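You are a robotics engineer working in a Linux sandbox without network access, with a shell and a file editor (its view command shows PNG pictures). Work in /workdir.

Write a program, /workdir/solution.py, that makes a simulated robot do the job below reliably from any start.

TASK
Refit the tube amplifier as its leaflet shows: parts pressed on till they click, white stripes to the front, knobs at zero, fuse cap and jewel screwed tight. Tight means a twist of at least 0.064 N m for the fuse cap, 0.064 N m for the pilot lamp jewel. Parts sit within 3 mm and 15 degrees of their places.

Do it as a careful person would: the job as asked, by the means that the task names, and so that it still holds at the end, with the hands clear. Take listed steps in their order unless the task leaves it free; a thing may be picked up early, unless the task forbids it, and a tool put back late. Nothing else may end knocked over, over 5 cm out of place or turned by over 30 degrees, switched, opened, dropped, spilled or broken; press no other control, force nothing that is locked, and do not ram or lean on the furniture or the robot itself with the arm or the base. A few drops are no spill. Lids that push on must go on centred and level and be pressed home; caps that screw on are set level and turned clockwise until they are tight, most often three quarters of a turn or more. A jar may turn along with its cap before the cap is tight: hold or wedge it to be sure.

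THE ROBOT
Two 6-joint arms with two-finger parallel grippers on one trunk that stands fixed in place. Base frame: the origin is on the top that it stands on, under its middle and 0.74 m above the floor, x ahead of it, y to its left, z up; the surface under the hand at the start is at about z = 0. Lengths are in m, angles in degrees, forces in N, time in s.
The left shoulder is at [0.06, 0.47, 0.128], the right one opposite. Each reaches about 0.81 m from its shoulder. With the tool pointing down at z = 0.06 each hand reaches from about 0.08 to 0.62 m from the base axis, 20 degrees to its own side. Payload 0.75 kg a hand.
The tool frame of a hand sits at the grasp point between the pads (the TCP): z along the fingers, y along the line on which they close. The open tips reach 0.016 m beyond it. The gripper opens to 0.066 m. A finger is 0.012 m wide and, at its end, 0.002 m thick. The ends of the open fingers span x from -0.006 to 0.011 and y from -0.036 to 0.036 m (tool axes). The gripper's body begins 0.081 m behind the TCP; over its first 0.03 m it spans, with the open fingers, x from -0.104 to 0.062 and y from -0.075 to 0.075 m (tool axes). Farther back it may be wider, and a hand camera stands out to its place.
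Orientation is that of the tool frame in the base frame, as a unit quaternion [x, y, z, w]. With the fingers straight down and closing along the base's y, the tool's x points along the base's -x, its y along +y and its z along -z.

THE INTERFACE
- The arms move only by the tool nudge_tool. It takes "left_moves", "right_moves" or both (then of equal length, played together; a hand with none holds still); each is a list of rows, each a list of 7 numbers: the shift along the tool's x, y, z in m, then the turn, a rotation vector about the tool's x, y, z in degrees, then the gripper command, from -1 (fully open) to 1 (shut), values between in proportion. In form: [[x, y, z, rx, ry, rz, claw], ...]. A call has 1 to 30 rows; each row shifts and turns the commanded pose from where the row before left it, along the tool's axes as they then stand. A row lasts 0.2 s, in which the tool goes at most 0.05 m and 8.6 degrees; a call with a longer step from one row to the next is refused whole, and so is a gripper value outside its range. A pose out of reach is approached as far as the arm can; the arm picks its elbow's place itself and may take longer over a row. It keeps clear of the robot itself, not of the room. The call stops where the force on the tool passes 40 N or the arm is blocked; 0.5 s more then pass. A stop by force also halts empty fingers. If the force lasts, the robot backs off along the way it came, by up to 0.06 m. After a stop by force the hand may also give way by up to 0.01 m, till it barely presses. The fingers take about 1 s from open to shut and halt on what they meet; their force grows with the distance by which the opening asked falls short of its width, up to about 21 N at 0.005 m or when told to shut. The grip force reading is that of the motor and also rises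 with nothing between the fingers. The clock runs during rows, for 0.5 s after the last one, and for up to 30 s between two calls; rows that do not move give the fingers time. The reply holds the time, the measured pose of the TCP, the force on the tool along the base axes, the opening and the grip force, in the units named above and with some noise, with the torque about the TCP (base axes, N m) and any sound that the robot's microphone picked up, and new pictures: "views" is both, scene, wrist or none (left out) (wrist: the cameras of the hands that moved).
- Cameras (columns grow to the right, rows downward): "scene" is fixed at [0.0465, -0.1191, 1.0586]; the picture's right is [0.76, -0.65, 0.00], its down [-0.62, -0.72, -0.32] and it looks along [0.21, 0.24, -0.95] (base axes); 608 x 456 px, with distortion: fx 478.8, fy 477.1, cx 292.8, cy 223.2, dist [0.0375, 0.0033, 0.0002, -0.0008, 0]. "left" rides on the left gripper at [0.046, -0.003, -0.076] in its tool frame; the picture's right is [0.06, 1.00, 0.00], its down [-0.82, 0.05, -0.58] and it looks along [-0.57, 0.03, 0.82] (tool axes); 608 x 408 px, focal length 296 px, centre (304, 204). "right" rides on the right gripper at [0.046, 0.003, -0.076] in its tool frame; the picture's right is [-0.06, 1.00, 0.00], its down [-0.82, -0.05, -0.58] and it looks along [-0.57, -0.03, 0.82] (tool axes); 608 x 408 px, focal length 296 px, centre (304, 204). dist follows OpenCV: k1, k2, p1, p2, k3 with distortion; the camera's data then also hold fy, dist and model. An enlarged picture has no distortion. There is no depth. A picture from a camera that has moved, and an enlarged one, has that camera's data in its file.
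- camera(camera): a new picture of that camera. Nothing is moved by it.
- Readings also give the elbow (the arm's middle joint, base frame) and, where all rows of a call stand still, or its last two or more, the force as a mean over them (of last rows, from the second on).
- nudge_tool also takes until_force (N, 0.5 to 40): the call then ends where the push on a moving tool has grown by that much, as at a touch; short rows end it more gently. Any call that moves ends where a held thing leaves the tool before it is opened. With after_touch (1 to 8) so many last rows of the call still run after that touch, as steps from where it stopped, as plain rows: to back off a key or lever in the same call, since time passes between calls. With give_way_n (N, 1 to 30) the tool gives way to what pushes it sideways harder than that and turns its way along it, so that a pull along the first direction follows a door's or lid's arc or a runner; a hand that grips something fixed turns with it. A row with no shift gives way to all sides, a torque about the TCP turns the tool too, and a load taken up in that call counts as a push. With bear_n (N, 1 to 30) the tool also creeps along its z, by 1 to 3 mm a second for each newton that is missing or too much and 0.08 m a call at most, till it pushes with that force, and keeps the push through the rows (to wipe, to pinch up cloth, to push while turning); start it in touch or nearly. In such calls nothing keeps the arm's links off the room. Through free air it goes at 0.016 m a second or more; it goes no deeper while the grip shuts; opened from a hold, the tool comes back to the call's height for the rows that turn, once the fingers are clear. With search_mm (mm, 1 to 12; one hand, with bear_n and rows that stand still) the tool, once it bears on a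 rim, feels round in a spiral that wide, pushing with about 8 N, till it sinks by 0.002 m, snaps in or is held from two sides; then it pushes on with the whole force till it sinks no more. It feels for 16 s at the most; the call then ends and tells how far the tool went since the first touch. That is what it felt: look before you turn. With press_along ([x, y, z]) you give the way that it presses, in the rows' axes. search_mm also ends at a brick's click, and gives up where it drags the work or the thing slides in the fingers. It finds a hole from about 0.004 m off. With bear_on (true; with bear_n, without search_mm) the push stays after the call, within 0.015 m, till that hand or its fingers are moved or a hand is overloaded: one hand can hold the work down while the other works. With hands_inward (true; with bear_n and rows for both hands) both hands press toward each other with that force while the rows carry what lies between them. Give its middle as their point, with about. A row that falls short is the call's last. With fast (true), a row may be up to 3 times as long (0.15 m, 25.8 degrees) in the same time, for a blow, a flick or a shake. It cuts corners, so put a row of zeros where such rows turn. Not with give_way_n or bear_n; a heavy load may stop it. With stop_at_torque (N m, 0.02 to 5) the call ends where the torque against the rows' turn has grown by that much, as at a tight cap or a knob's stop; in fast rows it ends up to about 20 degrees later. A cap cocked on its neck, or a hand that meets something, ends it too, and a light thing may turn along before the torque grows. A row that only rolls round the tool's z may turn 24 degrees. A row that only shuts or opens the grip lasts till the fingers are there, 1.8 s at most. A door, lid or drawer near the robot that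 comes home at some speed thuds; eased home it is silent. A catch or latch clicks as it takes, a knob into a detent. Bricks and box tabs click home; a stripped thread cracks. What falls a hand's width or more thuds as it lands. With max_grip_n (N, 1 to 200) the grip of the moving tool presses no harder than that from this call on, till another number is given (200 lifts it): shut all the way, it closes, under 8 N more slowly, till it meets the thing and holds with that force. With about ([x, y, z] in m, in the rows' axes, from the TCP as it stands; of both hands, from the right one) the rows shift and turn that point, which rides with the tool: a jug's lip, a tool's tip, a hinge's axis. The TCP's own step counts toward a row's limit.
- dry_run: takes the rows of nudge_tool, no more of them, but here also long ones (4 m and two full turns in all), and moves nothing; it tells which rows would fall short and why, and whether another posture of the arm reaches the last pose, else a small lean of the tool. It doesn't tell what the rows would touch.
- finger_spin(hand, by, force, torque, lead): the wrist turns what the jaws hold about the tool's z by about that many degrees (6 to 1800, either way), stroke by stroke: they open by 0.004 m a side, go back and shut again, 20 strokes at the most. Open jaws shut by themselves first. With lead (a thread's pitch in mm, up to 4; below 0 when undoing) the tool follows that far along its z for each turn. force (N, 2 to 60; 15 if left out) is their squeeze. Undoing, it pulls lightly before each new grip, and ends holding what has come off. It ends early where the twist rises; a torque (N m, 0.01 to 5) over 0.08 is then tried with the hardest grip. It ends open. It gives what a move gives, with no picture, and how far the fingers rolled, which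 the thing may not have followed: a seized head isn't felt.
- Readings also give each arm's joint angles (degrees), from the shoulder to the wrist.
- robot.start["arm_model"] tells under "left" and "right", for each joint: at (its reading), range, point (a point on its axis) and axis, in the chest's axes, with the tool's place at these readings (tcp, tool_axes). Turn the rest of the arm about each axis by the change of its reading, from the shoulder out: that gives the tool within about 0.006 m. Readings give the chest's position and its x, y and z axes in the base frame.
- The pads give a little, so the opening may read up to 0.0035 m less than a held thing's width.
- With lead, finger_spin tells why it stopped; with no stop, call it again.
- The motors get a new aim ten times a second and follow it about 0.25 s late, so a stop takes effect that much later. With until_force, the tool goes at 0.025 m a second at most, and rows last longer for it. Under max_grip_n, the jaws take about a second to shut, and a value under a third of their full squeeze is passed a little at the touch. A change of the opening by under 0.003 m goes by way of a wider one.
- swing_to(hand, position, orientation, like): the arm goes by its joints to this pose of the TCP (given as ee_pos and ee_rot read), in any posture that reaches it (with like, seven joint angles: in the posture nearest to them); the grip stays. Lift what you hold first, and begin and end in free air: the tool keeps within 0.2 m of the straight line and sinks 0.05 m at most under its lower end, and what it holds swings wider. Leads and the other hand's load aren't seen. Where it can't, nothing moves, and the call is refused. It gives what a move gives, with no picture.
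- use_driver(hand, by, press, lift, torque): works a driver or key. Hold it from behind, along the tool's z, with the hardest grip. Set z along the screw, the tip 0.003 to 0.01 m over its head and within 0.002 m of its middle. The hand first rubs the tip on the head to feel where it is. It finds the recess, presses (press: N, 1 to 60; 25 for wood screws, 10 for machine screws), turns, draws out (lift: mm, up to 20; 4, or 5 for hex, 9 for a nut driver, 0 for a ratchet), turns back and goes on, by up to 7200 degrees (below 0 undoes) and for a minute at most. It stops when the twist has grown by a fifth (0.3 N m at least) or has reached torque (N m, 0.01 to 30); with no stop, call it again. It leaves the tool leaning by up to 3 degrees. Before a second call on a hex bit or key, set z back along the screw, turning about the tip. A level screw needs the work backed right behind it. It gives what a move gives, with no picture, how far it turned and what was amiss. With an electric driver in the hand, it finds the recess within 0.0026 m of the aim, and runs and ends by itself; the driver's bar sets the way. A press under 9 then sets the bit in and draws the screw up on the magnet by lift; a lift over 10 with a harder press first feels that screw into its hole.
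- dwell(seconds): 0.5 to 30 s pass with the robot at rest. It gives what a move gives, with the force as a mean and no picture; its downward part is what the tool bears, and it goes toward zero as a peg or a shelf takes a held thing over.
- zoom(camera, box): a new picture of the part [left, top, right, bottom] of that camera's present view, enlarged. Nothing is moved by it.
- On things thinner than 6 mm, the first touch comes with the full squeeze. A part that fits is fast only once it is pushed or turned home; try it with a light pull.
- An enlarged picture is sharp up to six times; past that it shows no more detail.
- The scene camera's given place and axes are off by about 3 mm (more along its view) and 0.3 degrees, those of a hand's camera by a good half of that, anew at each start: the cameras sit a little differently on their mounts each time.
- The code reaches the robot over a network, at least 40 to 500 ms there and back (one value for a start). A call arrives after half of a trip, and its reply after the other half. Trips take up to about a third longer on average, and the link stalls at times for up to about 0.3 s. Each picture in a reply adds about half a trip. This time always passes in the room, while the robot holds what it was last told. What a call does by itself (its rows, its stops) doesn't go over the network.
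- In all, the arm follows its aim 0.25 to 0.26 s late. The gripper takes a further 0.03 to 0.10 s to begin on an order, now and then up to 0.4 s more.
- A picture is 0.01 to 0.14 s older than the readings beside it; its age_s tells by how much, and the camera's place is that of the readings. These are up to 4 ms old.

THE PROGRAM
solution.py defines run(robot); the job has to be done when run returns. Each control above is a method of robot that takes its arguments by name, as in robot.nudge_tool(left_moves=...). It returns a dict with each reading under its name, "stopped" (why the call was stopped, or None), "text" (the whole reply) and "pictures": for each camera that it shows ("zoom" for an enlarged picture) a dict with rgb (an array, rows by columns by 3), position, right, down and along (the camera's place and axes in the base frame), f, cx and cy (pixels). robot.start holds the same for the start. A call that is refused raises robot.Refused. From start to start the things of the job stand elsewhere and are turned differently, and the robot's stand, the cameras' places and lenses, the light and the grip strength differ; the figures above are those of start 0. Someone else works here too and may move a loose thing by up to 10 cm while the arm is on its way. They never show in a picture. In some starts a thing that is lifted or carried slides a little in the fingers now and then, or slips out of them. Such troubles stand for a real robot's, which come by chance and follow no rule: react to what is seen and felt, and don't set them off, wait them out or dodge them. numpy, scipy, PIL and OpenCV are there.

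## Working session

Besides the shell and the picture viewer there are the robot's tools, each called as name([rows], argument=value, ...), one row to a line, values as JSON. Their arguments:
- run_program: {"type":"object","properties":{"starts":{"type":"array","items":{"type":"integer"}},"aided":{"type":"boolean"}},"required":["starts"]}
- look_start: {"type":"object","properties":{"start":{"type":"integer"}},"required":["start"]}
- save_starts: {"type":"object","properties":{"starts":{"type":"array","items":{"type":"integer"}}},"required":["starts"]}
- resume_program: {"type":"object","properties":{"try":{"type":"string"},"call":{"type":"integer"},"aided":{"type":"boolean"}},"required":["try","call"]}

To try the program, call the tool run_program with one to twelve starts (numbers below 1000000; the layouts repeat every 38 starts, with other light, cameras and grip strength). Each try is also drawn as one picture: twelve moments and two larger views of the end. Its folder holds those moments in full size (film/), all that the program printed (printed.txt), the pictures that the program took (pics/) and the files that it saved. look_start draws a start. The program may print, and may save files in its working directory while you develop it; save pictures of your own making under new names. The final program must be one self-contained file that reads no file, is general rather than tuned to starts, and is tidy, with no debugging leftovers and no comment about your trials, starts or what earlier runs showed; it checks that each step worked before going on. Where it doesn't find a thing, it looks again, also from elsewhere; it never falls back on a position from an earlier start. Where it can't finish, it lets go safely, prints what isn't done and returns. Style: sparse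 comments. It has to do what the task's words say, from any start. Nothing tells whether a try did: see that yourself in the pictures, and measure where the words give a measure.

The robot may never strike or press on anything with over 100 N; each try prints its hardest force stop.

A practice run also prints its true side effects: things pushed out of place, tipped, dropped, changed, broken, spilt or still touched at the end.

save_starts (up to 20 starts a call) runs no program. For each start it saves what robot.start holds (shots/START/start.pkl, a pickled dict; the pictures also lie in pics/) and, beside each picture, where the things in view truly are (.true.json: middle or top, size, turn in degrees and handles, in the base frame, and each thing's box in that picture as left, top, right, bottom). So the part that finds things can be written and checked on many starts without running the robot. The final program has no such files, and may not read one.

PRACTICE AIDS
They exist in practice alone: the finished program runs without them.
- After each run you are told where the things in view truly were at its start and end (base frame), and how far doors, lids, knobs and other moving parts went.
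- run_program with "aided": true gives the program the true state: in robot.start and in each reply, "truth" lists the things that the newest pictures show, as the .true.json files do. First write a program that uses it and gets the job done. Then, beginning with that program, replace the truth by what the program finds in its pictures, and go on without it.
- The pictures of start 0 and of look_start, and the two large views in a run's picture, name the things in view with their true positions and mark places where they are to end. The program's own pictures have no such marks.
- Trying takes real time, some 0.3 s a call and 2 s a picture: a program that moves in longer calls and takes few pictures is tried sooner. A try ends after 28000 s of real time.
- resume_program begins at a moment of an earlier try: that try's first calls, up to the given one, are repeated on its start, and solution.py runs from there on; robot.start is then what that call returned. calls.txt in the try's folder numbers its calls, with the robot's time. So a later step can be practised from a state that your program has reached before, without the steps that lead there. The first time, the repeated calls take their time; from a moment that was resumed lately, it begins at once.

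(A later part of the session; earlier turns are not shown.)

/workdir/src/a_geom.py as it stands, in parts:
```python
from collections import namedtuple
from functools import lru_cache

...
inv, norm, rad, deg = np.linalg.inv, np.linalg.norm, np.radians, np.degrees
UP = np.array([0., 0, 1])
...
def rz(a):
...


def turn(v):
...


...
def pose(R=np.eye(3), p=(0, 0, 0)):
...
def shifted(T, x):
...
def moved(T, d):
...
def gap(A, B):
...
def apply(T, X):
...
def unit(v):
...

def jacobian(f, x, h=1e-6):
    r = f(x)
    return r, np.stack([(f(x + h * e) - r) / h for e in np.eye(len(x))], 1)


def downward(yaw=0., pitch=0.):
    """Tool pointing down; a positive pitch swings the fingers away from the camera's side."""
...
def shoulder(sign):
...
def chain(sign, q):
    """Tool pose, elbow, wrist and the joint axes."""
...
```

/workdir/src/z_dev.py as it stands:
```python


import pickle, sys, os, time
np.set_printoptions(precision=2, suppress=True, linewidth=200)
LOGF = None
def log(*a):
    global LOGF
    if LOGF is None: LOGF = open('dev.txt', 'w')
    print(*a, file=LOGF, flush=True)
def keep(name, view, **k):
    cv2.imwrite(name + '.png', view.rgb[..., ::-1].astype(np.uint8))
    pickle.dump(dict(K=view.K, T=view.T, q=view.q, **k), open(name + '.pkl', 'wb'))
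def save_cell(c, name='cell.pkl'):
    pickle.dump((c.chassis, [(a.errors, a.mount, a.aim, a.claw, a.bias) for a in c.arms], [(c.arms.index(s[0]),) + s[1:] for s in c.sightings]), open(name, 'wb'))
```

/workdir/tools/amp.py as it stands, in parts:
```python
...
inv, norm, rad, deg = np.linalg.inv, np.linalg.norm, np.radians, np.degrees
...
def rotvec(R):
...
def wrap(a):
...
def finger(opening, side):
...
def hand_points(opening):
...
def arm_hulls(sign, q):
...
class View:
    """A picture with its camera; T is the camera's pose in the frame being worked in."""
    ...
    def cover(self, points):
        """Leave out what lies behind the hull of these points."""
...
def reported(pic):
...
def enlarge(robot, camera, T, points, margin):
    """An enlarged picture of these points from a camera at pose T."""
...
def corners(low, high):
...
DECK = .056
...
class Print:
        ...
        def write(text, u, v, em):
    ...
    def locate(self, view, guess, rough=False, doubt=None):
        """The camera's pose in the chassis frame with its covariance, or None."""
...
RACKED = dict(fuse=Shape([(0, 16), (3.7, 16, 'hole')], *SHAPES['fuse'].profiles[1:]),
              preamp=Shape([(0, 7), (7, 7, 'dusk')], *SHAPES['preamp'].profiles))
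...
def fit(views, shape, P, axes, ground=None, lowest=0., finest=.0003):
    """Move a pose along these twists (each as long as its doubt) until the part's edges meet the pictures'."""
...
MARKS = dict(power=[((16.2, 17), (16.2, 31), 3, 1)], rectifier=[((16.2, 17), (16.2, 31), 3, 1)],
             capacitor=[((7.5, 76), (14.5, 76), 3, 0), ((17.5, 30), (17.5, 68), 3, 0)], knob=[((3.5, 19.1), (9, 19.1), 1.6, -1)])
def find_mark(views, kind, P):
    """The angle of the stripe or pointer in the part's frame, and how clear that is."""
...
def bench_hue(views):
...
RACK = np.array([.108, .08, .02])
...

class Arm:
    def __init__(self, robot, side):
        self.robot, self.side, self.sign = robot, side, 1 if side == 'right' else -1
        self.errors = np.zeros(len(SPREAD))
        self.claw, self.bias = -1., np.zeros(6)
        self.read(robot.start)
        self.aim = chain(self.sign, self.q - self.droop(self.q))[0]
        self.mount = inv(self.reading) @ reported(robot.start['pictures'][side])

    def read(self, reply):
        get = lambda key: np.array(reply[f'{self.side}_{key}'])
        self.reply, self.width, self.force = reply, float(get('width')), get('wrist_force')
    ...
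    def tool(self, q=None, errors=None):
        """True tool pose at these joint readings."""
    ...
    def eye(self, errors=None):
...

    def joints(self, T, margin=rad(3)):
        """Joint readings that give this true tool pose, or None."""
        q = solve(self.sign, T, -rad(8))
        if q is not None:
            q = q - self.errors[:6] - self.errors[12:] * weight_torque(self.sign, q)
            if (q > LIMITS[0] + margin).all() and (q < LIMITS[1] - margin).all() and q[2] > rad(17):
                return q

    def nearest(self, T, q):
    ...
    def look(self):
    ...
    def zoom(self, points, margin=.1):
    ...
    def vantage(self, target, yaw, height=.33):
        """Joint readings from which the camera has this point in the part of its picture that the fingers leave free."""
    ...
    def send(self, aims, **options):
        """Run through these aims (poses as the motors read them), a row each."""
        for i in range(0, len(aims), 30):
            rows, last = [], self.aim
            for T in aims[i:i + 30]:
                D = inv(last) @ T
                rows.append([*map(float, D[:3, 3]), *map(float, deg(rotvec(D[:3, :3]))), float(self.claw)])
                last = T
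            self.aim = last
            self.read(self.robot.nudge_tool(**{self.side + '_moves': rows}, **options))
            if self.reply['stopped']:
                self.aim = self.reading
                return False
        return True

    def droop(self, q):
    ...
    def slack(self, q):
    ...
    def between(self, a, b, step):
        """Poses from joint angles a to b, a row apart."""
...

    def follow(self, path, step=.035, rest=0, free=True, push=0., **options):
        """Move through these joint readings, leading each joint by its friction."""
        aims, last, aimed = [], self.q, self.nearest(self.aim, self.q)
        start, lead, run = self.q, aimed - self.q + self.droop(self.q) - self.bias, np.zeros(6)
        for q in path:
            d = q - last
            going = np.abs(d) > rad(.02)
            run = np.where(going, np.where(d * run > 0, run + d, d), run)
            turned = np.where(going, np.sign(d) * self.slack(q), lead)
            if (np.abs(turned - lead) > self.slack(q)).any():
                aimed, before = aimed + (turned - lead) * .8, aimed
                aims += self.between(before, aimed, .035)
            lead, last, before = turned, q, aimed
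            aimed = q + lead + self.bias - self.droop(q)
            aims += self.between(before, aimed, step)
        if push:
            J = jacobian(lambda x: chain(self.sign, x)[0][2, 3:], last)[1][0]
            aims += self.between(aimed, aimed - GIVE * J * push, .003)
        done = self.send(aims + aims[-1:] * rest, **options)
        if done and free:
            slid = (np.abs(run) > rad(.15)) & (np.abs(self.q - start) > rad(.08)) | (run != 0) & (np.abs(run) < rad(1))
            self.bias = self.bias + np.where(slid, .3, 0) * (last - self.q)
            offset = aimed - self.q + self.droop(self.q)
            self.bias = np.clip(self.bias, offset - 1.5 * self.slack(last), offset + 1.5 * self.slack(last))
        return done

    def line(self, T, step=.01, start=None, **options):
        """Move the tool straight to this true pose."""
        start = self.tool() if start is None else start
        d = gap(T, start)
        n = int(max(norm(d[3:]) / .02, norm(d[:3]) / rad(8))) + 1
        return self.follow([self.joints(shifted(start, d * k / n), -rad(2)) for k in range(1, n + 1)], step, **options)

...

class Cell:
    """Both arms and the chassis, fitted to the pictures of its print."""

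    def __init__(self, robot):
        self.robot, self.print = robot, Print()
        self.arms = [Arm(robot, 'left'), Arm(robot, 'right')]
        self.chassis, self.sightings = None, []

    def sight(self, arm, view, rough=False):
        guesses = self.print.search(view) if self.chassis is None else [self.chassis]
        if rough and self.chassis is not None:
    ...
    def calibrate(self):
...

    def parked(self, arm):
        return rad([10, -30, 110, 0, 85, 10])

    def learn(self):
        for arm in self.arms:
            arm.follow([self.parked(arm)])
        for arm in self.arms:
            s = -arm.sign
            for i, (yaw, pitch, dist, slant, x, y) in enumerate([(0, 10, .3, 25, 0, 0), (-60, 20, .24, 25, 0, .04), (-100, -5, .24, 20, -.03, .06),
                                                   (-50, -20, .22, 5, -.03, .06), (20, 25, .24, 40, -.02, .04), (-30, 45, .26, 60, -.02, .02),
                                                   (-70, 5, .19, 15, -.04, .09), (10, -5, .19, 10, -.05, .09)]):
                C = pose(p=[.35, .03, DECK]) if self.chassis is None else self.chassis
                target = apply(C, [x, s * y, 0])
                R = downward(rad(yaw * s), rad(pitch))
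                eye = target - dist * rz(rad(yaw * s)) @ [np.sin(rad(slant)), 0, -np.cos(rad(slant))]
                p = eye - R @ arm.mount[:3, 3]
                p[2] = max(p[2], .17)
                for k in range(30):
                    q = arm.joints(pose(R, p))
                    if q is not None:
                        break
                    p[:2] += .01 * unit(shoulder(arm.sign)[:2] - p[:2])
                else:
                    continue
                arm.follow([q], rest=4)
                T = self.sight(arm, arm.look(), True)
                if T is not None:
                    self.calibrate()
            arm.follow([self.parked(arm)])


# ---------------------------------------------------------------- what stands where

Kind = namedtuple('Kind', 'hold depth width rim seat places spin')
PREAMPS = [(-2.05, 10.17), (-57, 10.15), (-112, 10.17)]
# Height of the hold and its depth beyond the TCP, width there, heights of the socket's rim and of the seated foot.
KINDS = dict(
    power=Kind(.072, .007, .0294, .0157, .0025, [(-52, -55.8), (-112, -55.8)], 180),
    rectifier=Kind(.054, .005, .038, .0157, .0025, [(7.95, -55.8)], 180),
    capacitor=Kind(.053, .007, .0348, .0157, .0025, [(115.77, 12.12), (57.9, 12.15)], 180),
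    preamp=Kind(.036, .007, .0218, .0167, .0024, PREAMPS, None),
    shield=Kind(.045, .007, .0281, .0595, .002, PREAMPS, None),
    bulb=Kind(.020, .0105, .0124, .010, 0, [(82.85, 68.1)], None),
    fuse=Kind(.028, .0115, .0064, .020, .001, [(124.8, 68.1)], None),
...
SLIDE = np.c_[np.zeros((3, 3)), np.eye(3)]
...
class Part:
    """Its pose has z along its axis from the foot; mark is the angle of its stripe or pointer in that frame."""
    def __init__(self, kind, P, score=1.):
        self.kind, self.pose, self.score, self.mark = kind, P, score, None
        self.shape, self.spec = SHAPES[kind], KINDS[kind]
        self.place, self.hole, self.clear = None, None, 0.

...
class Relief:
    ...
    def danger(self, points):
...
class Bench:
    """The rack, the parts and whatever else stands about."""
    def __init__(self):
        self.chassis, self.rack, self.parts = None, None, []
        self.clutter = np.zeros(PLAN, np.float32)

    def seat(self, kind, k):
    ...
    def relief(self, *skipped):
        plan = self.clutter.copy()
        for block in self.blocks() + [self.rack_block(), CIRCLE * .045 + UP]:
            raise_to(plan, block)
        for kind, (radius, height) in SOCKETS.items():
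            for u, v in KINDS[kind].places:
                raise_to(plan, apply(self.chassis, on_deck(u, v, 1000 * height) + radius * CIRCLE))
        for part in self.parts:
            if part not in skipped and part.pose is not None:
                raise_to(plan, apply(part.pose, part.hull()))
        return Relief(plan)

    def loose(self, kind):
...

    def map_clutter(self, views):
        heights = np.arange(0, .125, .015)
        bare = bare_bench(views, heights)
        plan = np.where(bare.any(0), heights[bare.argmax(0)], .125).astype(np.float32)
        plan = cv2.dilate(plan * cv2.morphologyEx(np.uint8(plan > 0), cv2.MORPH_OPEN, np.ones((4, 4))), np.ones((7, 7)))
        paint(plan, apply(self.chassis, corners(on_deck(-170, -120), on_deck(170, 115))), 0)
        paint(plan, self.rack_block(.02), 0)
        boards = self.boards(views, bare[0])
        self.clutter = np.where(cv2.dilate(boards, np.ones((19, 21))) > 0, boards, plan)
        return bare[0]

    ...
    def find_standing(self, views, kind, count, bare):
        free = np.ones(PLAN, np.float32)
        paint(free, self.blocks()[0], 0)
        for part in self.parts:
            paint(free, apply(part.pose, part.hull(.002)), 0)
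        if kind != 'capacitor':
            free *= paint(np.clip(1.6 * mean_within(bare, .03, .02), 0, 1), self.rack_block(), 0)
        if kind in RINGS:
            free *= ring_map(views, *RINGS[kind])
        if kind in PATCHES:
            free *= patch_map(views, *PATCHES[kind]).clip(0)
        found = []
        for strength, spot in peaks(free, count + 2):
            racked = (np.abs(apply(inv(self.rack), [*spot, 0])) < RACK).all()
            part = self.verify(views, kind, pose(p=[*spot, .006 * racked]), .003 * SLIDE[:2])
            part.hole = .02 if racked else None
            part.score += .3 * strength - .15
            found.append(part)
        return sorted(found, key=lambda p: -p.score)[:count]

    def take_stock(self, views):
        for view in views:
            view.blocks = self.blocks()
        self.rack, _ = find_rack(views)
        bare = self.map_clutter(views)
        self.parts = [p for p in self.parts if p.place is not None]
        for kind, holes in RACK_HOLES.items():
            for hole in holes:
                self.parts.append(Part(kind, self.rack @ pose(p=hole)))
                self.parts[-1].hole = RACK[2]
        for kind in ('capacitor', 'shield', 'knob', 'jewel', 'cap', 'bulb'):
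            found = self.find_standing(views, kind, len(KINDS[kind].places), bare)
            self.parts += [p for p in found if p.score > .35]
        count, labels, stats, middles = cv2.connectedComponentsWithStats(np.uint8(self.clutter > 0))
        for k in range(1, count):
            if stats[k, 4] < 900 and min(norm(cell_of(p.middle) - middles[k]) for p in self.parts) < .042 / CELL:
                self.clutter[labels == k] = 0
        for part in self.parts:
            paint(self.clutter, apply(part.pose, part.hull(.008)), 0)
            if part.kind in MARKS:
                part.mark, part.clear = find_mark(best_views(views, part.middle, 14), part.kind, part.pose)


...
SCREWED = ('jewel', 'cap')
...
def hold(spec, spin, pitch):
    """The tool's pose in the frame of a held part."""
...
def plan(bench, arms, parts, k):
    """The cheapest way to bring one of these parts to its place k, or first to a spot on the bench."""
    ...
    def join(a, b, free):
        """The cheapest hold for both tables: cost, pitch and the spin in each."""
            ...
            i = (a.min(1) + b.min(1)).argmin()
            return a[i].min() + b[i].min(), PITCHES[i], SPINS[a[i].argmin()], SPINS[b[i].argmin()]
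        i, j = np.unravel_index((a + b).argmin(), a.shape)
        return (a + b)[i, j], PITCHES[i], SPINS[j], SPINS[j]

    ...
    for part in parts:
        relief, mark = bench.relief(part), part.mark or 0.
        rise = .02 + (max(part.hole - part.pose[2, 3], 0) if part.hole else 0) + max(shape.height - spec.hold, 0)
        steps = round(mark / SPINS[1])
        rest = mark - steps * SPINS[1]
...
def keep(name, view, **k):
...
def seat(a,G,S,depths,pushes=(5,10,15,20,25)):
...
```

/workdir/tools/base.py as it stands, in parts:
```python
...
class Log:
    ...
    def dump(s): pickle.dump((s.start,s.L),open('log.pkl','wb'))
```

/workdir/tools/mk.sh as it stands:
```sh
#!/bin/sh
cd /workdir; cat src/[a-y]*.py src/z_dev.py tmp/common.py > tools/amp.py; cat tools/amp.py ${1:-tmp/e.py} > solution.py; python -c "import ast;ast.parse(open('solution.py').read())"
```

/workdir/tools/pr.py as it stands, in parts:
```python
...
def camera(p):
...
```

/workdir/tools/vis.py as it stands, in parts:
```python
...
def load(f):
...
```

```bash
cd /workdir && python - <<'EOF'
import re
s=open('src/a_geom.py').read()
s=s.replace("from collections import namedtuple\n","from collections import namedtuple\n")
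open('src/a_geom.py','w').write(s)

s=open('src/c_arm.py').read()
s=s.replace("""

class Arm:
    def __init__(self, robot, side):""","""

class Trouble(Exception):
    pass


class Arm:
    def __init__(self, robot, side):""")
s=s.replace("self.claw, self.bias = -1., np.zeros(6)","self.claw, self.bias, self.heard = -1., np.zeros(6), ''")
s=s.replace("""            if self.reply['stopped']:
                self.aim = self.reading
                return False
        return True
""","""            self.heard += ''.join(line for line in self.reply['text'].splitlines() if line.startswith('heard'))
            note(self)  #dev
            if self.reply['stopped']:
                self.aim = self.reading
                if 'stop_at_torque' in options:
                    return False
                raise Trouble(self.reply['stopped'])
        return True
""")
s=s.replace("""        done = self.send(aims + aims[-1:] * rest, **options)
        if done and free:""","""        self.send(aims + aims[-1:] * rest)
        if free:""")
s=s.replace("def follow(self, path, step=.035, rest=0, free=True, push=0., **options):","def follow(self, path, step=.035, rest=0, free=True, push=0.):")
s=s.replace("""offset + 1.5 * self.slack(last))
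        return done
""","""offset + 1.5 * self.slack(last))
""")
i=s.index("    def line(self");
s=s[:i]+'''    def line(self, T, step=.003, rest=1, **options):
        """Move the tool straight to this true pose."""
        start = self.tool()
        d = gap(T, start)
        n = int(max(norm(d[3:]) / .02, norm(d[:3]) / rad(8))) + 1
        path = [self.joints(shifted(start, d * k / n), -rad(2), rad(12)) for k in range(1, n + 1)]
        if path[-1] is None:
            raise Trouble('out of reach')
        self.follow([q for q in path if q is not None], step, rest, **options)

    def column(self, T, height):
        """Joint readings from this pose straight up to a height, leaning outward where the reach runs out."""
        axis, path = np.cross(unit((T[:3, 3] - shoulder(self.sign)) * [1, 1, 0]), UP), []
        for z in np.linspace(T[2, 3], height, int(abs(height - T[2, 3]) / .025) + 2):
            tries = (self.joints(pose(turn(axis * rad(lean)) @ T[:3, :3], [*T[:2, 3], z]), -rad(1)) for lean in range(0, 70, 2))
            path.append(next((q for q in tries if q is not None), None))
            if path[-1] is None:
                return None
        return path

    def align(self, T, tip, within):
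        """Bring a point of the tool to its place in this pose; the last bit is taken up in the wrist."""
        goal = apply(T, tip)
        for k in range(9):
            miss = apply(self.tool(), tip) - goal
            if norm(miss[:2]) < within * (1 + k / 8) and abs(miss[2]) < .002:
                return
            q = self.joints(T, -rad(2), rad(12))
            if q is None or norm(miss[:2]) > .003 or norm(gap(self.tool(), T)[:2]) > rad(1.2):
                self.line(T)
                continue
            kept = 1 if abs(miss[2]) > .002 else 3
            q[:kept] = self.q[:kept]
            for _ in range(2):
                miss, J = jacobian(lambda x: apply(self.tool(x), tip) - goal, q)
                q[3:5] -= np.linalg.lstsq(J[:2, 3:5], miss[:2], rcond=None)[0]
            self.follow([np.where(np.abs(q - self.q) * .25 < .6 * within, self.q, q)], .003, 1)

    def lower(self, tip, height, push=0.):
        """Move straight down till a point of the tool is at this height; gives how far it stays above."""
        above = lambda: apply(self.tool(), tip)[2] - height
        self.line(moved(self.tool(), -UP * max(above(), .0005)), rest=2 if push else 1, free=False, push=push)
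        return above()

    def relax(self):
        self.send(self.between(self.nearest(self.aim, self.q), self.q + self.bias - self.droop(self.q), .004))

    def roll(self, angle, step=8, **options):
        """Turn clockwise about the tool's axis by the last joint alone; tells whether it went the whole way."""
        start, n = self.aim, int(abs(angle) / rad(step)) + 1
        return self.send([start @ pose(rz(angle * k / n)) for k in range(1, n + 1)], **options)

    def grip(self, opening, **options):
        self.claw = float(np.clip(1 - 2 * opening / .066, -1, 1))
        self.send([self.aim], **options)
'''
s=s.replace("def joints(self, T, margin=rad(3)):","def joints(self, T, margin=rad(3), bend=rad(17)):").replace("and q[2] > rad(17):","and q[2] > bend:")
open('src/c_arm.py','w').write(s)

s=open('src/d_cell.py').read()
i=s.index("    def parked(self")
s=s[:i]+'''    def learn(self):
        """Views of the chassis from many postures, by which the arms are calibrated."""
        views = []
        for arm in self.arms:
            arm.follow([PARKED])
        for arm in self.arms:
            for yaw, pitch, distance, slant, x, y in POSTURES:
                target = apply(pose(p=[.35, .03, DECK]) if self.chassis is None else self.chassis, [x, -arm.sign * y, 0])
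                yaw = rad(-arm.sign * yaw)
                R = downward(yaw, rad(pitch))
                p = target - distance * rz(yaw) @ [np.sin(rad(slant)), 0, -np.cos(rad(slant))] - R @ arm.mount[:3, 3]
                p[2] = max(p[2], .17)
                inward = unit((shoulder(arm.sign) - p) * [1, 1, 0])
                q = first(arm.joints(pose(R, p + k * .01 * inward)) for k in range(30))
                if q is not None:
                    arm.follow([q], rest=4)
                    views.append((arm, arm.look()))
                    if self.sight(*views[-1], True) is not None:
                        self.calibrate()
            arm.follow([PARKED])
        return views

    def survey(self, taken=()):
        """Views of the whole bench from both hands and from the fixed camera."""
        taken = list(taken)
        for arm, lanes in zip(self.arms, LANES):
            for j, y in enumerate(lanes):
                for x in (.13, .22, .31, .4, .5, .6)[::1 - 2 * j]:
                    q = arm.vantage(np.array([x, y, 0]), rad(25 * j) * arm.sign)
                    if q is not None:
                        arm.follow([q], rest=3)
                        taken.append((arm, arm.look()))
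                        self.sight(*taken[-1])
            arm.follow([AWAY])
        self.calibrate()
        for arm, view in taken:
            view.T = arm.tool(view.q) @ arm.eye()
        cameras = [[view for owner, view in taken if owner is arm] for arm in self.arms] + [self.overview()]
        for arm, views in zip(self.arms, cameras):
            arm.wood = bench_hue(views)
        for views in filter(None, cameras):
            wood = bench_hue(views)
            for view in views:
                view.wood = wood
        return sum(cameras, [])

    def overview(self):
        """Enlarged pictures from the fixed camera, placed by the print on the deck."""
        def tile(points):
            pic = enlarge(self.robot, 'scene', reported(self.robot.start['pictures']['scene']), points, 0)
            return View(pic, reported(pic))

        deck = tile(apply(self.chassis, corners([-.095, -.15, 0], [.095, .15, 0])))
        found = first(self.print.locate(deck, inv(self.chassis) @ deck.T, rough, [.006, .004]) for rough in (False, True))
        if found is None:
            return []
        mend = self.chassis @ found[0] @ inv(deck.T)
        views = [deck] + [tile(corners([x, y, 0], [x + .21, y + .31, .05])) for x in (.06, .27, .48) for y in (-.38, -.07, .24)]
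        for view in views:
            view.T = mend @ view.T
            for arm in self.arms:
                for hull in arm_hulls(arm.sign, arm.q):
                    view.cover(hull)
        return views

    def offset(self, arm):
        """How far the chassis, as this hand now sees it, lies from where it is reckoned; None if the print is not seen."""
        view = arm.look()
        keep('wide', view)  #dev
        T = self.sight(arm, view)
        return None if T is None else view.T @ inv(self.chassis @ T)
'''
s=s.replace('''

class Cell:''','''
PARKED, AWAY = rad([10, -30, 110, 0, 85, 10]), rad([-50, -45, 105, 0, 85, 0])
# Yaw and pitch of the hand, distance and slant of its camera, and the point of the deck that it looks at.
POSTURES = [(0, 10, .3, 25, 0, 0), (-60, 20, .24, 25, 0, .04), (-100, -5, .24, 20, -.03, .06), (-50, -20, .22, 5, -.03, .06),
            (20, 25, .24, 40, -.02, .04), (-30, 45, .26, 60, -.02, .02), (-70, 5, .19, 15, -.04, .09), (10, -5, .19, 10, -.05, .09)]
LANES = (.38, .17), (-.28, -.07)


class Cell:''',1)
open('src/d_cell.py','w').write(s)

s=open('src/a_geom.py').read()
s=s.replace('''def jacobian(''','''def first(tries):
    return next((t for t in tries if t is not None), None)


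def jacobian(''')
open('src/a_geom.py','w').write(s)
s=open('src/c_arm.py').read()
s=s.replace('''            tries = (self.joints(pose(turn(axis * rad(lean)) @ T[:3, :3], [*T[:2, 3], z]), -rad(1)) for lean in range(0, 70, 2))
            path.append(next((q for q in tries if q is not None), None))
''','''            path.append(first(self.joints(pose(turn(axis * rad(lean)) @ T[:3, :3], [*T[:2, 3], z]), -rad(1)) for lean in range(0, 70, 2)))
''')
open('src/c_arm.py','w').write(s)
EOF
sh tools/mk.sh; python - <<'EOF'
import sys; sys.path.insert(0,'/workdir/tools')
from amp import *
for q in (PARKED,AWAY):
    for s in (-1,1): print(chain(s,q)[0][:3,3],chain(s,q)[0][:3,2])
EOF
```

```text
[0.3  0.43 0.28] [ 0.25 -0.04 -0.97]
[ 0.3  -0.43  0.28] [ 0.25  0.04 -0.97]
[0.19 0.63 0.37] [ 0.37  0.44 -0.82]
[ 0.19 -0.63  0.37] [ 0.37 -0.44 -0.82]
```

```bash
cd /workdir && python - <<'EOF'
s=open('src/c_arm.py').read()
s=s.replace("def joints(self, T, margin=rad(3), bend=rad(17)):","def joints(self, T, margin=rad(3)):").replace(" and q[2] > bend:",":").replace(", rad(12))",")")
open('src/c_arm.py','w').write(s)
s=open('src/d_cell.py').read()
s=s.replace("""        for arm, views in zip(self.arms, cameras):
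            arm.wood = bench_hue(views)
""","")
open('src/d_cell.py','w').write(s)
s=open('src/e_bench.py').read()
s=s.replace("self.place, self.hole, self.clear = None, None, 0.","self.place, self.hole, self.grip, self.clear = None, None, None, 0.")
s=s.replace("self.chassis, self.rack, self.parts = None, None, []","self.chassis, self.rack, self.parts, self.emptied = None, None, [], []")
s=s.replace("""            for hole in holes:
                self.parts.append(Part(kind, self.rack @ pose(p=hole)))
                self.parts[-1].hole = RACK[2]
""","""            for hole in holes:
                if hole not in self.emptied:
                    self.parts.append(Part(kind, self.rack @ pose(p=hole)))
                    self.parts[-1].hole = hole
""")
s=s.replace("part.hole = .02 if racked else None","part.hole = tuple(spot) if racked else None")
s=s.replace("""            found = self.find_standing(views, kind, len(KINDS[kind].places), bare)
            self.parts += [p for p in found if p.score > .35]
""","""            if self.missing(kind):
                self.parts += [p for p in self.find_standing(views, kind, self.missing(kind), bare) if p.score > .35]
""")
s=s.replace("""    def map_clutter(""","""    def missing(self, kind):
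        return len(KINDS[kind].places) - sum(p.kind == kind for p in self.parts)

    def map_clutter(""")
s=s.replace("if part not in skipped and part.pose is not None:","if part not in skipped and part.grip is None:")
s=s.replace("            if part.kind in MARKS:\n","            if part.kind in MARKS and part.place is None:\n")
open('src/e_bench.py','w').write(s)
s=open('src/f_plan.py').read()
s=s.replace("(max(part.hole - part.pose[2, 3], 0) if part.hole else 0)","(RACK[2] - part.pose[2, 3] if part.hole else 0)")
open('src/f_plan.py','w').write(s)
EOF
cat > src/g_job.py <<'EOF'


# ---------------------------------------------------------------- the job

# Parts that go over another one: the height at which they meet their own socket.
NECKS = dict(shield=.0167, jewel=.010, cap=.019)
# Offsets (mm) and turns (degrees) to try in a socket.
TRIES = [(0, 0, 0), (0, 0, 0), (1.2, 0, 7), (-.6, 1, -7), (-.6, -1, 0), (-1.2, 0, 14), (.6, -1, -14), (.6, 1, 0)]


class Astray(Trouble):
    """A part is not where it was thought to be."""


class Job:
    def __init__(self, robot):
        self.cell, self.bench = Cell(robot), Bench()
        self.arm, self.load = None, None

    def survey(self):
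        self.park()
        views = self.cell.survey(self.cell.learn() if self.cell.chassis is None else ())
        self.bench.chassis = self.cell.chassis
        self.bench.take_stock(views)
        dev_survey(self, views)  #dev

    def park(self):
        if self.arm is not None:
            self.travel(self.arm.tool(PARKED))
            self.arm = None

    def travel(self, T, above=0.):
        """Go up, across at the lowest clear height, and down to so far above this pose."""
        arm, here, relief = self.arm, self.arm.tool(), self.bench.relief()
        points, T = hand_points(round(arm.width, 3)), moved(T, UP * above)
        if self.load is not None:
            points = np.r_[points, apply(self.load.grip, self.load.hull())]
        routes = []
        for z in np.arange(min(here[2, 3], T[2, 3]), .38, .02):
            up, down = (arm.column(P, max(z, P[2, 3])) for P in (here, T))
            if up is None or down is None:
                continue
            for fold in (0, .25, .5):
                via = (up[-1] + down[-1]) / 2 + fold * np.array([0, -1, 1, 0, 0, 0])
                n = int(np.abs((up[-1] - down[-1]) * [3, 3, 2, 1, 1, .6]).max() / .2 + 5 * fold) + 2
                across = np.r_[np.linspace(up[-1], via, n), np.linspace(via, down[-1], n)]
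                risk = max(relief.danger(apply(arm.tool(q), points) - .012 * UP) for q in across)
                routes.append((risk + z + .1 * fold, up[1:] + up[-1:] * 2 + [via] + down[-1:] * 2 + down[::-1]))
                if risk == 0:
                    break
            if min(cost for cost, _ in routes) < z + .02:
                break
        if not routes:
            raise Trouble('out of reach')
        cost, path = min(routes, key=lambda r: r[0])
        log('travel %.2f' % cost) if cost > .5 else 0  #dev
        arm.follow(path, rest=2)

    def closeup(self, part, P):
        return self.arm.zoom(apply(P, part.hull(.004)), .3)

    def examine(self, part, H):
        """Look at a part from just over it, with the hand at H in its frame, and correct what is known of it."""
        arm, kind = self.arm, part.kind
        tips = apply(part.pose @ H, finger(0, 1))[:, 2].min()
        above = apply(part.pose, part.hull())[:, 2].max() + .018 - tips
        shape, ground, lowest = (RACKED.get(kind, part.shape), 'rack', RACK[2] - part.pose[2, 3] - .001) if part.hole else (part.shape, 'bench', 0)
        self.travel(part.pose @ H, above)
        for _ in range(3):
            view = self.closeup(part, part.pose)
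            P, score = fit([view], shape, part.pose, SLIDE * [[.004], [.004], [.002]], ground, lowest)
            log('examine', kind, (P - part.pose)[:3, 3] * 1000, 'score %.2f' % score)  #dev
            keep('ex_' + kind, view, P=P, P0=part.pose, kind=kind)  #dev
            if score < .3:
                break
            shift, part.pose = norm((P - part.pose)[:2, 3]), P
            if shift < .005:
                if kind in MARKS:
                    mark, clear = find_mark([view], kind, P)
                    log('mark', kind, '%.0f (%.2f) was (%.2f)' % (deg(wrap(mark - part.mark)), clear, part.clear))  #dev
                    if kind in ('knob', 'capacitor') and clear > .15:
                        part.mark = mark
                return
            self.travel(P @ H, above)
        raise Astray(f'the {kind} is not where it was seen')

    def take(self, move):
        """Pick up the part of this move; tells whether the move still holds."""
        part, spec = move.part, move.part.spec
        if self.arm is not move.arm:
            self.park()
        arm = self.arm = move.arm
        H, before, mark = hold(spec, move.spin, move.pitch), part.pose, part.mark or 0
        arm.grip(spec.width + .012)
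        self.examine(part, H)
        if norm((part.pose - before)[:2, 3]) > .008 or abs(wrap((part.mark or 0) - mark)) > rad(15):
            return False
        T = part.pose @ H
        arm.line(T, .008)
        arm.align(T, np.zeros(3), .001)
        arm.grip(0)
        log('grip', part.kind, 'w %.1f' % (arm.width * 1000), gap(arm.tool(), T) * MM)  #dev
        if not spec.width - .005 < arm.width < spec.width + .002:
            arm.grip(spec.width + .012)
            raise Astray(f'the {part.kind} was missed')
        G = inv(arm.tool()) @ part.pose
        part.grip, self.load = moved(G, [0, -apply(G, UP * spec.hold)[1], 0]), part
        if part.hole:
            self.bench.emptied.append(part.hole)
        arm.line(moved(arm.tool(), UP * (.02 if part.hole else .008)), .005, 0)
        part.hole = None
        return True

    def held_view(self):
        view = self.closeup(self.load, self.arm.tool() @ self.load.grip)
        view.T = self.arm.eye()
        return view

    def refit(self, views):
        """Correct the held part's pose in the hand."""
        part = self.load
        if self.arm.width < part.spec.width - .005:
            raise Astray(f'the {part.kind} has slipped out')
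        axes = list(SLIDE * [[.002], [.0007], [.003]])
        if part.kind not in SCREWED:
            axes.append(.05 * np.r_[0, 1, 0, np.cross([0, 1, 0], part.grip[:3, 3] - UP * part.spec.depth)])
        G, score = fit(views, part.shape, part.grip, axes)
        log('refit', gap(G, part.grip) * MM, 'score %.2f' % score)  #dev
        for v in views: keep('held_' + part.kind, v, P=G, P0=part.grip, kind=part.kind)  #dev
        part.grip = G
        if part.kind in MARKS:
            mark, clear = find_mark(views, part.kind, G)
            log('mark in hand %.0f (%.2f)' % (deg(wrap(mark - part.mark)), clear))  #dev

    def release(self, P, place=None):
        arm, part = self.arm, self.load
        arm.relax()
        arm.grip(part.spec.width + .009, max_grip_n=200)
        part.pose, part.place, part.grip, self.load = P, place, None, None

    def set_down(self, P):
        arm, part = self.arm, self.load
        self.travel(P @ inv(part.grip), .025)
        self.refit([self.held_view()])
        arm.line(moved(P @ inv(part.grip), UP * .006), .005)
        short = arm.lower(part.grip[:3, 3], P[2, 3] - .004)
        log('set down short %.1f' % (short * 1000))  #dev
        self.release(pose(P[:3, :3], [*apply(arm.tool(), part.grip[:3, 3])[:2], P[2, 3]]))

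    def present(self, seat):
        """Hold the part just over its socket; gives its seated pose as this hand sees it."""
        arm, part = self.arm, self.load
        views, offset = [], np.eye(4)
        for above in part.spec.rim - part.spec.seat + np.array([.04, .012]):
            T = moved(offset @ seat @ inv(part.grip), UP * above)
            if views or norm((arm.tool() - T)[:2, 3]) < .008:
                arm.follow(arm.column(T, T[2, 3])[:1], .012, 2)
            else:
                self.travel(T)
            seen = self.cell.offset(arm)
            log('pnp', None if seen is None else (apply(seen, seat[:3, 3]) - seat[:3, 3]) * 1000)  #dev
            offset = offset if seen is None else seen
            views.append(self.held_view())
        self.refit(views)
        return offset @ seat

    def hover(self, S, height, within=.0004):
        """Bring the held part's foot to this height over the deck, in line with its seated pose."""
        part = self.load
        T = moved(S @ inv(part.grip), UP * (height - part.spec.seat))
        self.arm.line(T)
        self.arm.align(T, part.grip[:3, 3], within)
        log('hover', gap(self.arm.tool() @ part.grip, moved(S, -UP * part.spec.seat)) * MM)  #dev

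    def press(self, tip, height, forces=(5, 10, 15, 20)):
        """Press down, harder and harder, till it clicks."""
        for force in (0, *forces):
            if 'snap' in self.arm.heard:
                break
            short = self.arm.lower(tip, height - .001 if not force else 1, force)
            log('press %d' % force, '%.1f' % ((apply(self.arm.tool(), tip)[2] - height) * 1000), self.arm.heard)  #dev
        return 'snap' in self.arm.heard

    def plug(self, seat, k):
        arm, part, spec = self.arm, self.load, self.load.spec
        for n, (x, y, spin) in enumerate(TRIES):
            S = self.present(seat) if n in (0, 1, 5) else S
            arm.heard, foot, deck = '', part.grip[:3, 3], S[2, 3] - spec.seat
            self.hover(S @ pose(rz(rad(spin) * (part.kind in MARKS)), [x / 1000, y / 1000, 0]), spec.rim + .003)
            short = arm.lower(foot, apply(arm.tool(), foot)[2] - .01)
            log('plunge %d short %.1f' % (n, short * 1000), arm.heard)  #dev
            if short < .003 or 'snap' in arm.heard:
                if self.press(foot, S[2, 3], () if part.kind == 'fuse' else (5, 10, 15, 20)) or \
                        part.kind == 'fuse' and apply(arm.tool(), foot)[2] < S[2, 3] + .004:
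                    return self.release(seat, k)
            arm.relax()
            arm.line(moved(arm.tool(), UP * (deck + spec.rim + .008 - apply(arm.tool(), foot)[2])), .004)
        raise Trouble(f'the {part.kind} does not go in')

    def slide_over(self, seat):
        """Lower the held part over the one in its socket, to just short of its own."""
        spec, neck = self.load.spec, NECKS[self.load.kind]
        S = self.present(seat)
        self.arm.heard = ''
        for height in np.linspace(spec.rim + .003, neck + .003, round((spec.rim - neck) / .011) + 1):
            self.hover(S, height, .0007 if height > neck + .004 else .0004)
        return S

    def sleeve(self, seat, k):
        arm, part = self.arm, self.load
        S = self.slide_over(seat)
        H = part.grip
        self.release(seat, k)
        tip = np.array([.0025 + .006 * np.clip(-20 * arm.tool()[2, 0], -1, 1), 0, .016])
        R = (S @ inv(H))[:3, :3]
        top = S[:3, 3] + UP * part.shape.height
        T = pose(R, top + .02 * UP - R @ tip)
        arm.line(moved(arm.tool(), UP * (T[2, 3] - arm.tool()[2, 3])), .008)
        arm.grip(.018)
        arm.align(T, tip, .001)
        short = arm.lower(tip, top[2] + .007)
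        log('shield short %.1f' % (short * 1000), arm.heard)  #dev
        if short > .004 or not self.press(tip, top[2], (5, 10, 15)) or 'pop' in arm.heard:
            log('SHIELD FAILED')  #dev
        arm.relax()

    def screw(self, seat, k):
        arm, part, spec = self.arm, self.load, self.load.spec
        S = self.slide_over(seat)
        foot, neck = part.grip[:3, 3], S[2, 3] - spec.seat + NECKS[part.kind]
        short = arm.lower(foot, neck - .009)
        log('neck depth %.1f' % ((neck - apply(arm.tool(), foot)[2]) * 1000))  #dev
        relief = self.bench.relief(*[p for p in self.bench.parts if p.place == k and p.spec.places == spec.places])
        opening, start = spec.width + .009, arm.tool()
        ahead, back = (self.free_roll(relief, start, opening, way) for way in (1, -1))
        log('roll range', deg(ahead), deg(back))  #dev
        arm.grip(0, max_grip_n=10)
        turned, stroke = 0, ahead
        while turned < rad(1500):
            before = arm.q[5]
            whole = arm.roll(stroke, stop_at_torque=.08)
            turned += abs(arm.q[5] - before)
            log('stroke %.0f' % deg(turned), whole, gap(arm.tool() @ part.grip, moved(S, -UP * spec.seat))[3:] * 1000, 'w %.1f' % (arm.width * 1000), arm.reply[arm.side + '_torque'][2], arm.heard)  #dev
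            if not whole:
                arm.relax()
            arm.grip(opening)
            T = moved(start, -UP * min(turned / 6.28 * .00125, .004)) @ pose(rz(-back))
            arm.roll(rotvec(arm.aim[:3, :3].T @ (arm.aim @ inv(arm.tool()) @ T)[:3, :3])[2], 20)
            if norm((arm.tool() - T)[:3, 3]) > .002:
                arm.align(T, foot, .001)
            stroke = ahead + back
            arm.grip(0, max_grip_n=10 if whole else 200)
            if not whole:
                before = arm.q[5]
                whole = arm.roll(min(stroke, rad(30)), 1.5, stop_at_torque=.1)
                log('tighten %.1f' % deg(abs(arm.q[5] - before)), whole, arm.reply[arm.side + '_torque'][2], arm.heard)  #dev
                break
        self.release(seat, k)

    def free_roll(self, relief, T, opening, way):
        """How far the open hand can roll this way."""
        points, angle = hand_points(round(opening, 3)), 0
        limit = max(relief.danger(apply(T, points)), 2) + 2
        while angle < rad(50):
            P = T @ pose(rz(way * (angle + rad(5))))
            if self.arm.joints(P) is None or relief.danger(apply(P, points)) > limit:
                break
            angle += rad(5)
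        return angle

    def fit_part(self, kind, k):
        for _ in range(8):
            try:
                if not self.bench.loose(kind):
                    raise Astray(f'no {kind} is seen')
                move = plan(self.bench, self.cell.arms, self.bench.loose(kind), k)
                log('=====', kind, k, move.arm.side, 'cost %.1f pitch %.0f' % (move.cost, deg(move.pitch)), move.part.pose[:3, 3], 'stage' if move.place is None else '', 't %.0f' % move.arm.reply['t'])  #dev
                if move.cost > 60:
                    return False
                mark = move.part.mark or 0
                if not self.take(move):
                    continue
                goal = move.goal @ pose(rz(mark - (move.part.mark or 0)))
                if move.place is None:
                    self.set_down(goal)
                else:
                    (self.screw if kind in SCREWED else self.sleeve if kind == 'shield' else self.plug)(goal, k)
                    dev_check(self, move.part)  #dev
                    return True
            except Trouble as trouble:
                log('TROUBLE', trouble)  #dev
                self.recover(trouble)
                if _ > 2: return False  #dev
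        return False

    def recover(self, trouble):
        arm, part = self.arm, self.load
        if arm is not None:
            arm.relax()
        if part is not None and arm.width > part.spec.width - .005:
            self.set_down(part.pose)
        elif part is not None:
            self.load = None
        self.survey()


def run(robot):
    job = Job(robot)
    job.survey()
    for kind, spec in KINDS.items():
        for k in range(len(spec.places)):
            if not job.fit_part(kind, k):
                print('not done:', kind, k)
    job.park()
EOF
cat > src/z_dev.py <<'EOF'


import pickle, sys, os, time
np.set_printoptions(precision=2, suppress=True, linewidth=200)
MM = np.array([57.3, 57.3, 57.3, 1e3, 1e3, 1e3])
LOGF, COUNT, CALLS = None, 0, 0
def log(*a):
    global LOGF
    if LOGF is None: LOGF = open('dev.txt', 'w')
    print(*a, file=LOGF, flush=True)
def keep(name, view, **k):
    global COUNT
    COUNT += 1; name = 'k%03d_%s' % (COUNT, name)
    pickle.dump(dict(rgb=cv2.imencode('.jpg', view.rgb[..., ::-1], [cv2.IMWRITE_JPEG_QUALITY, 96])[1], K=view.K, T=view.T, q=view.q, open=np.packbits(view.open), **k), open(name + '.pkl', 'wb'))
def note(a):
    r = a.reply
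    extra = [l for l in r['text'].split('\n') if not l.startswith(('t:', 'left_', 'right_', 'chest', 'left j', 'right j', 'heard: snap')) and l.strip()]
    if extra or r['stopped']: log('  !! t%.0f' % r['t'], r['stopped'] or '', ' '.join(extra)[:200])
def dev_survey(job, views):
    global COUNT
    COUNT += 1; b = job.bench; c = job.cell
    out = [dict(rgb=cv2.imencode('.jpg', v.rgb[..., ::-1], [cv2.IMWRITE_JPEG_QUALITY, 97])[1], K=v.K, T=v.T, q=v.q, open=np.packbits(v.open), wood=v.wood) for v in views]
    pickle.dump(dict(chassis=b.chassis, views=out, errors=[a.errors for a in c.arms], mounts=[a.mount for a in c.arms], emptied=b.emptied,
                     parts=[p.__dict__ | dict(shape=None, spec=None) for p in b.parts]), open('k%03d_survey.pkl' % COUNT, 'wb'))
    log('SURVEY k%03d' % COUNT, len(views), 'views; missing', [k for k in KINDS if b.missing(k)], 'scores', np.array([p.score for p in b.parts if p.score != 1 and p.place is None]))
def dev_check(job, part):
    a = job.arm; a.follow(a.column(a.tool(), max(a.tool()[2, 3], apply(part.pose, part.hull())[:, 2].max() + .04)), .02, 2)
    v = job.closeup(part, part.pose); P, s = fit([v], part.shape, part.pose, SLIDE * [[.002], [.002], [.003]])
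    txt = ''
    if part.kind in MARKS:
        m, cl = find_mark([v], part.kind, P); txt = 'mark %.0f (%.2f)' % (deg(wrap(m - part.mark)), cl)
    log('check', part.kind, (P - part.pose)[:3, 3] * 1000, 'score %.2f' % s, txt, a.heard); keep('done_' + part.kind, v, P=P, P0=part.pose, kind=part.kind)
EOF
cat > tools/mk.sh <<'EOF'
#!/bin/sh
cd /workdir; cat src/[a-z]*.py > tools/amp.py; cat tools/amp.py $1 > solution.py; python -c "import ast;ast.parse(open('solution.py').read())"
EOF
sh tools/mk.sh; python -m pyflakes solution.py 2>&1 | head
```

```text
python3.13: No module named pyflakes
```

```bash
cd /workdir && python - <<'EOF'
s=open('src/g_job.py').read()
s=s.replace("arm.roll(rotvec(arm.aim[:3, :3].T @ (arm.aim @ inv(arm.tool()) @ T)[:3, :3])[2], 20)","arm.roll(rotvec(arm.tool()[:3, :3].T @ T[:3, :3])[2], 20)")
s=s.replace("""                if _ > 2: return False  #dev
""","""                if _ > 1: return False  #dev
""")
s=s.replace("""            if not job.fit_part(kind, k):
                print('not done:', kind, k)
""","""            try:  #dev
                if not job.fit_part(kind, k):
                    print('not done:', kind, k)
            except Exception:  #dev
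                import traceback; log(traceback.format_exc()); print('crash', kind, k); return  #dev
""")
open('src/g_job.py','w').write(s)
EOF
sh tools/mk.sh
```

```text
(no output)
```

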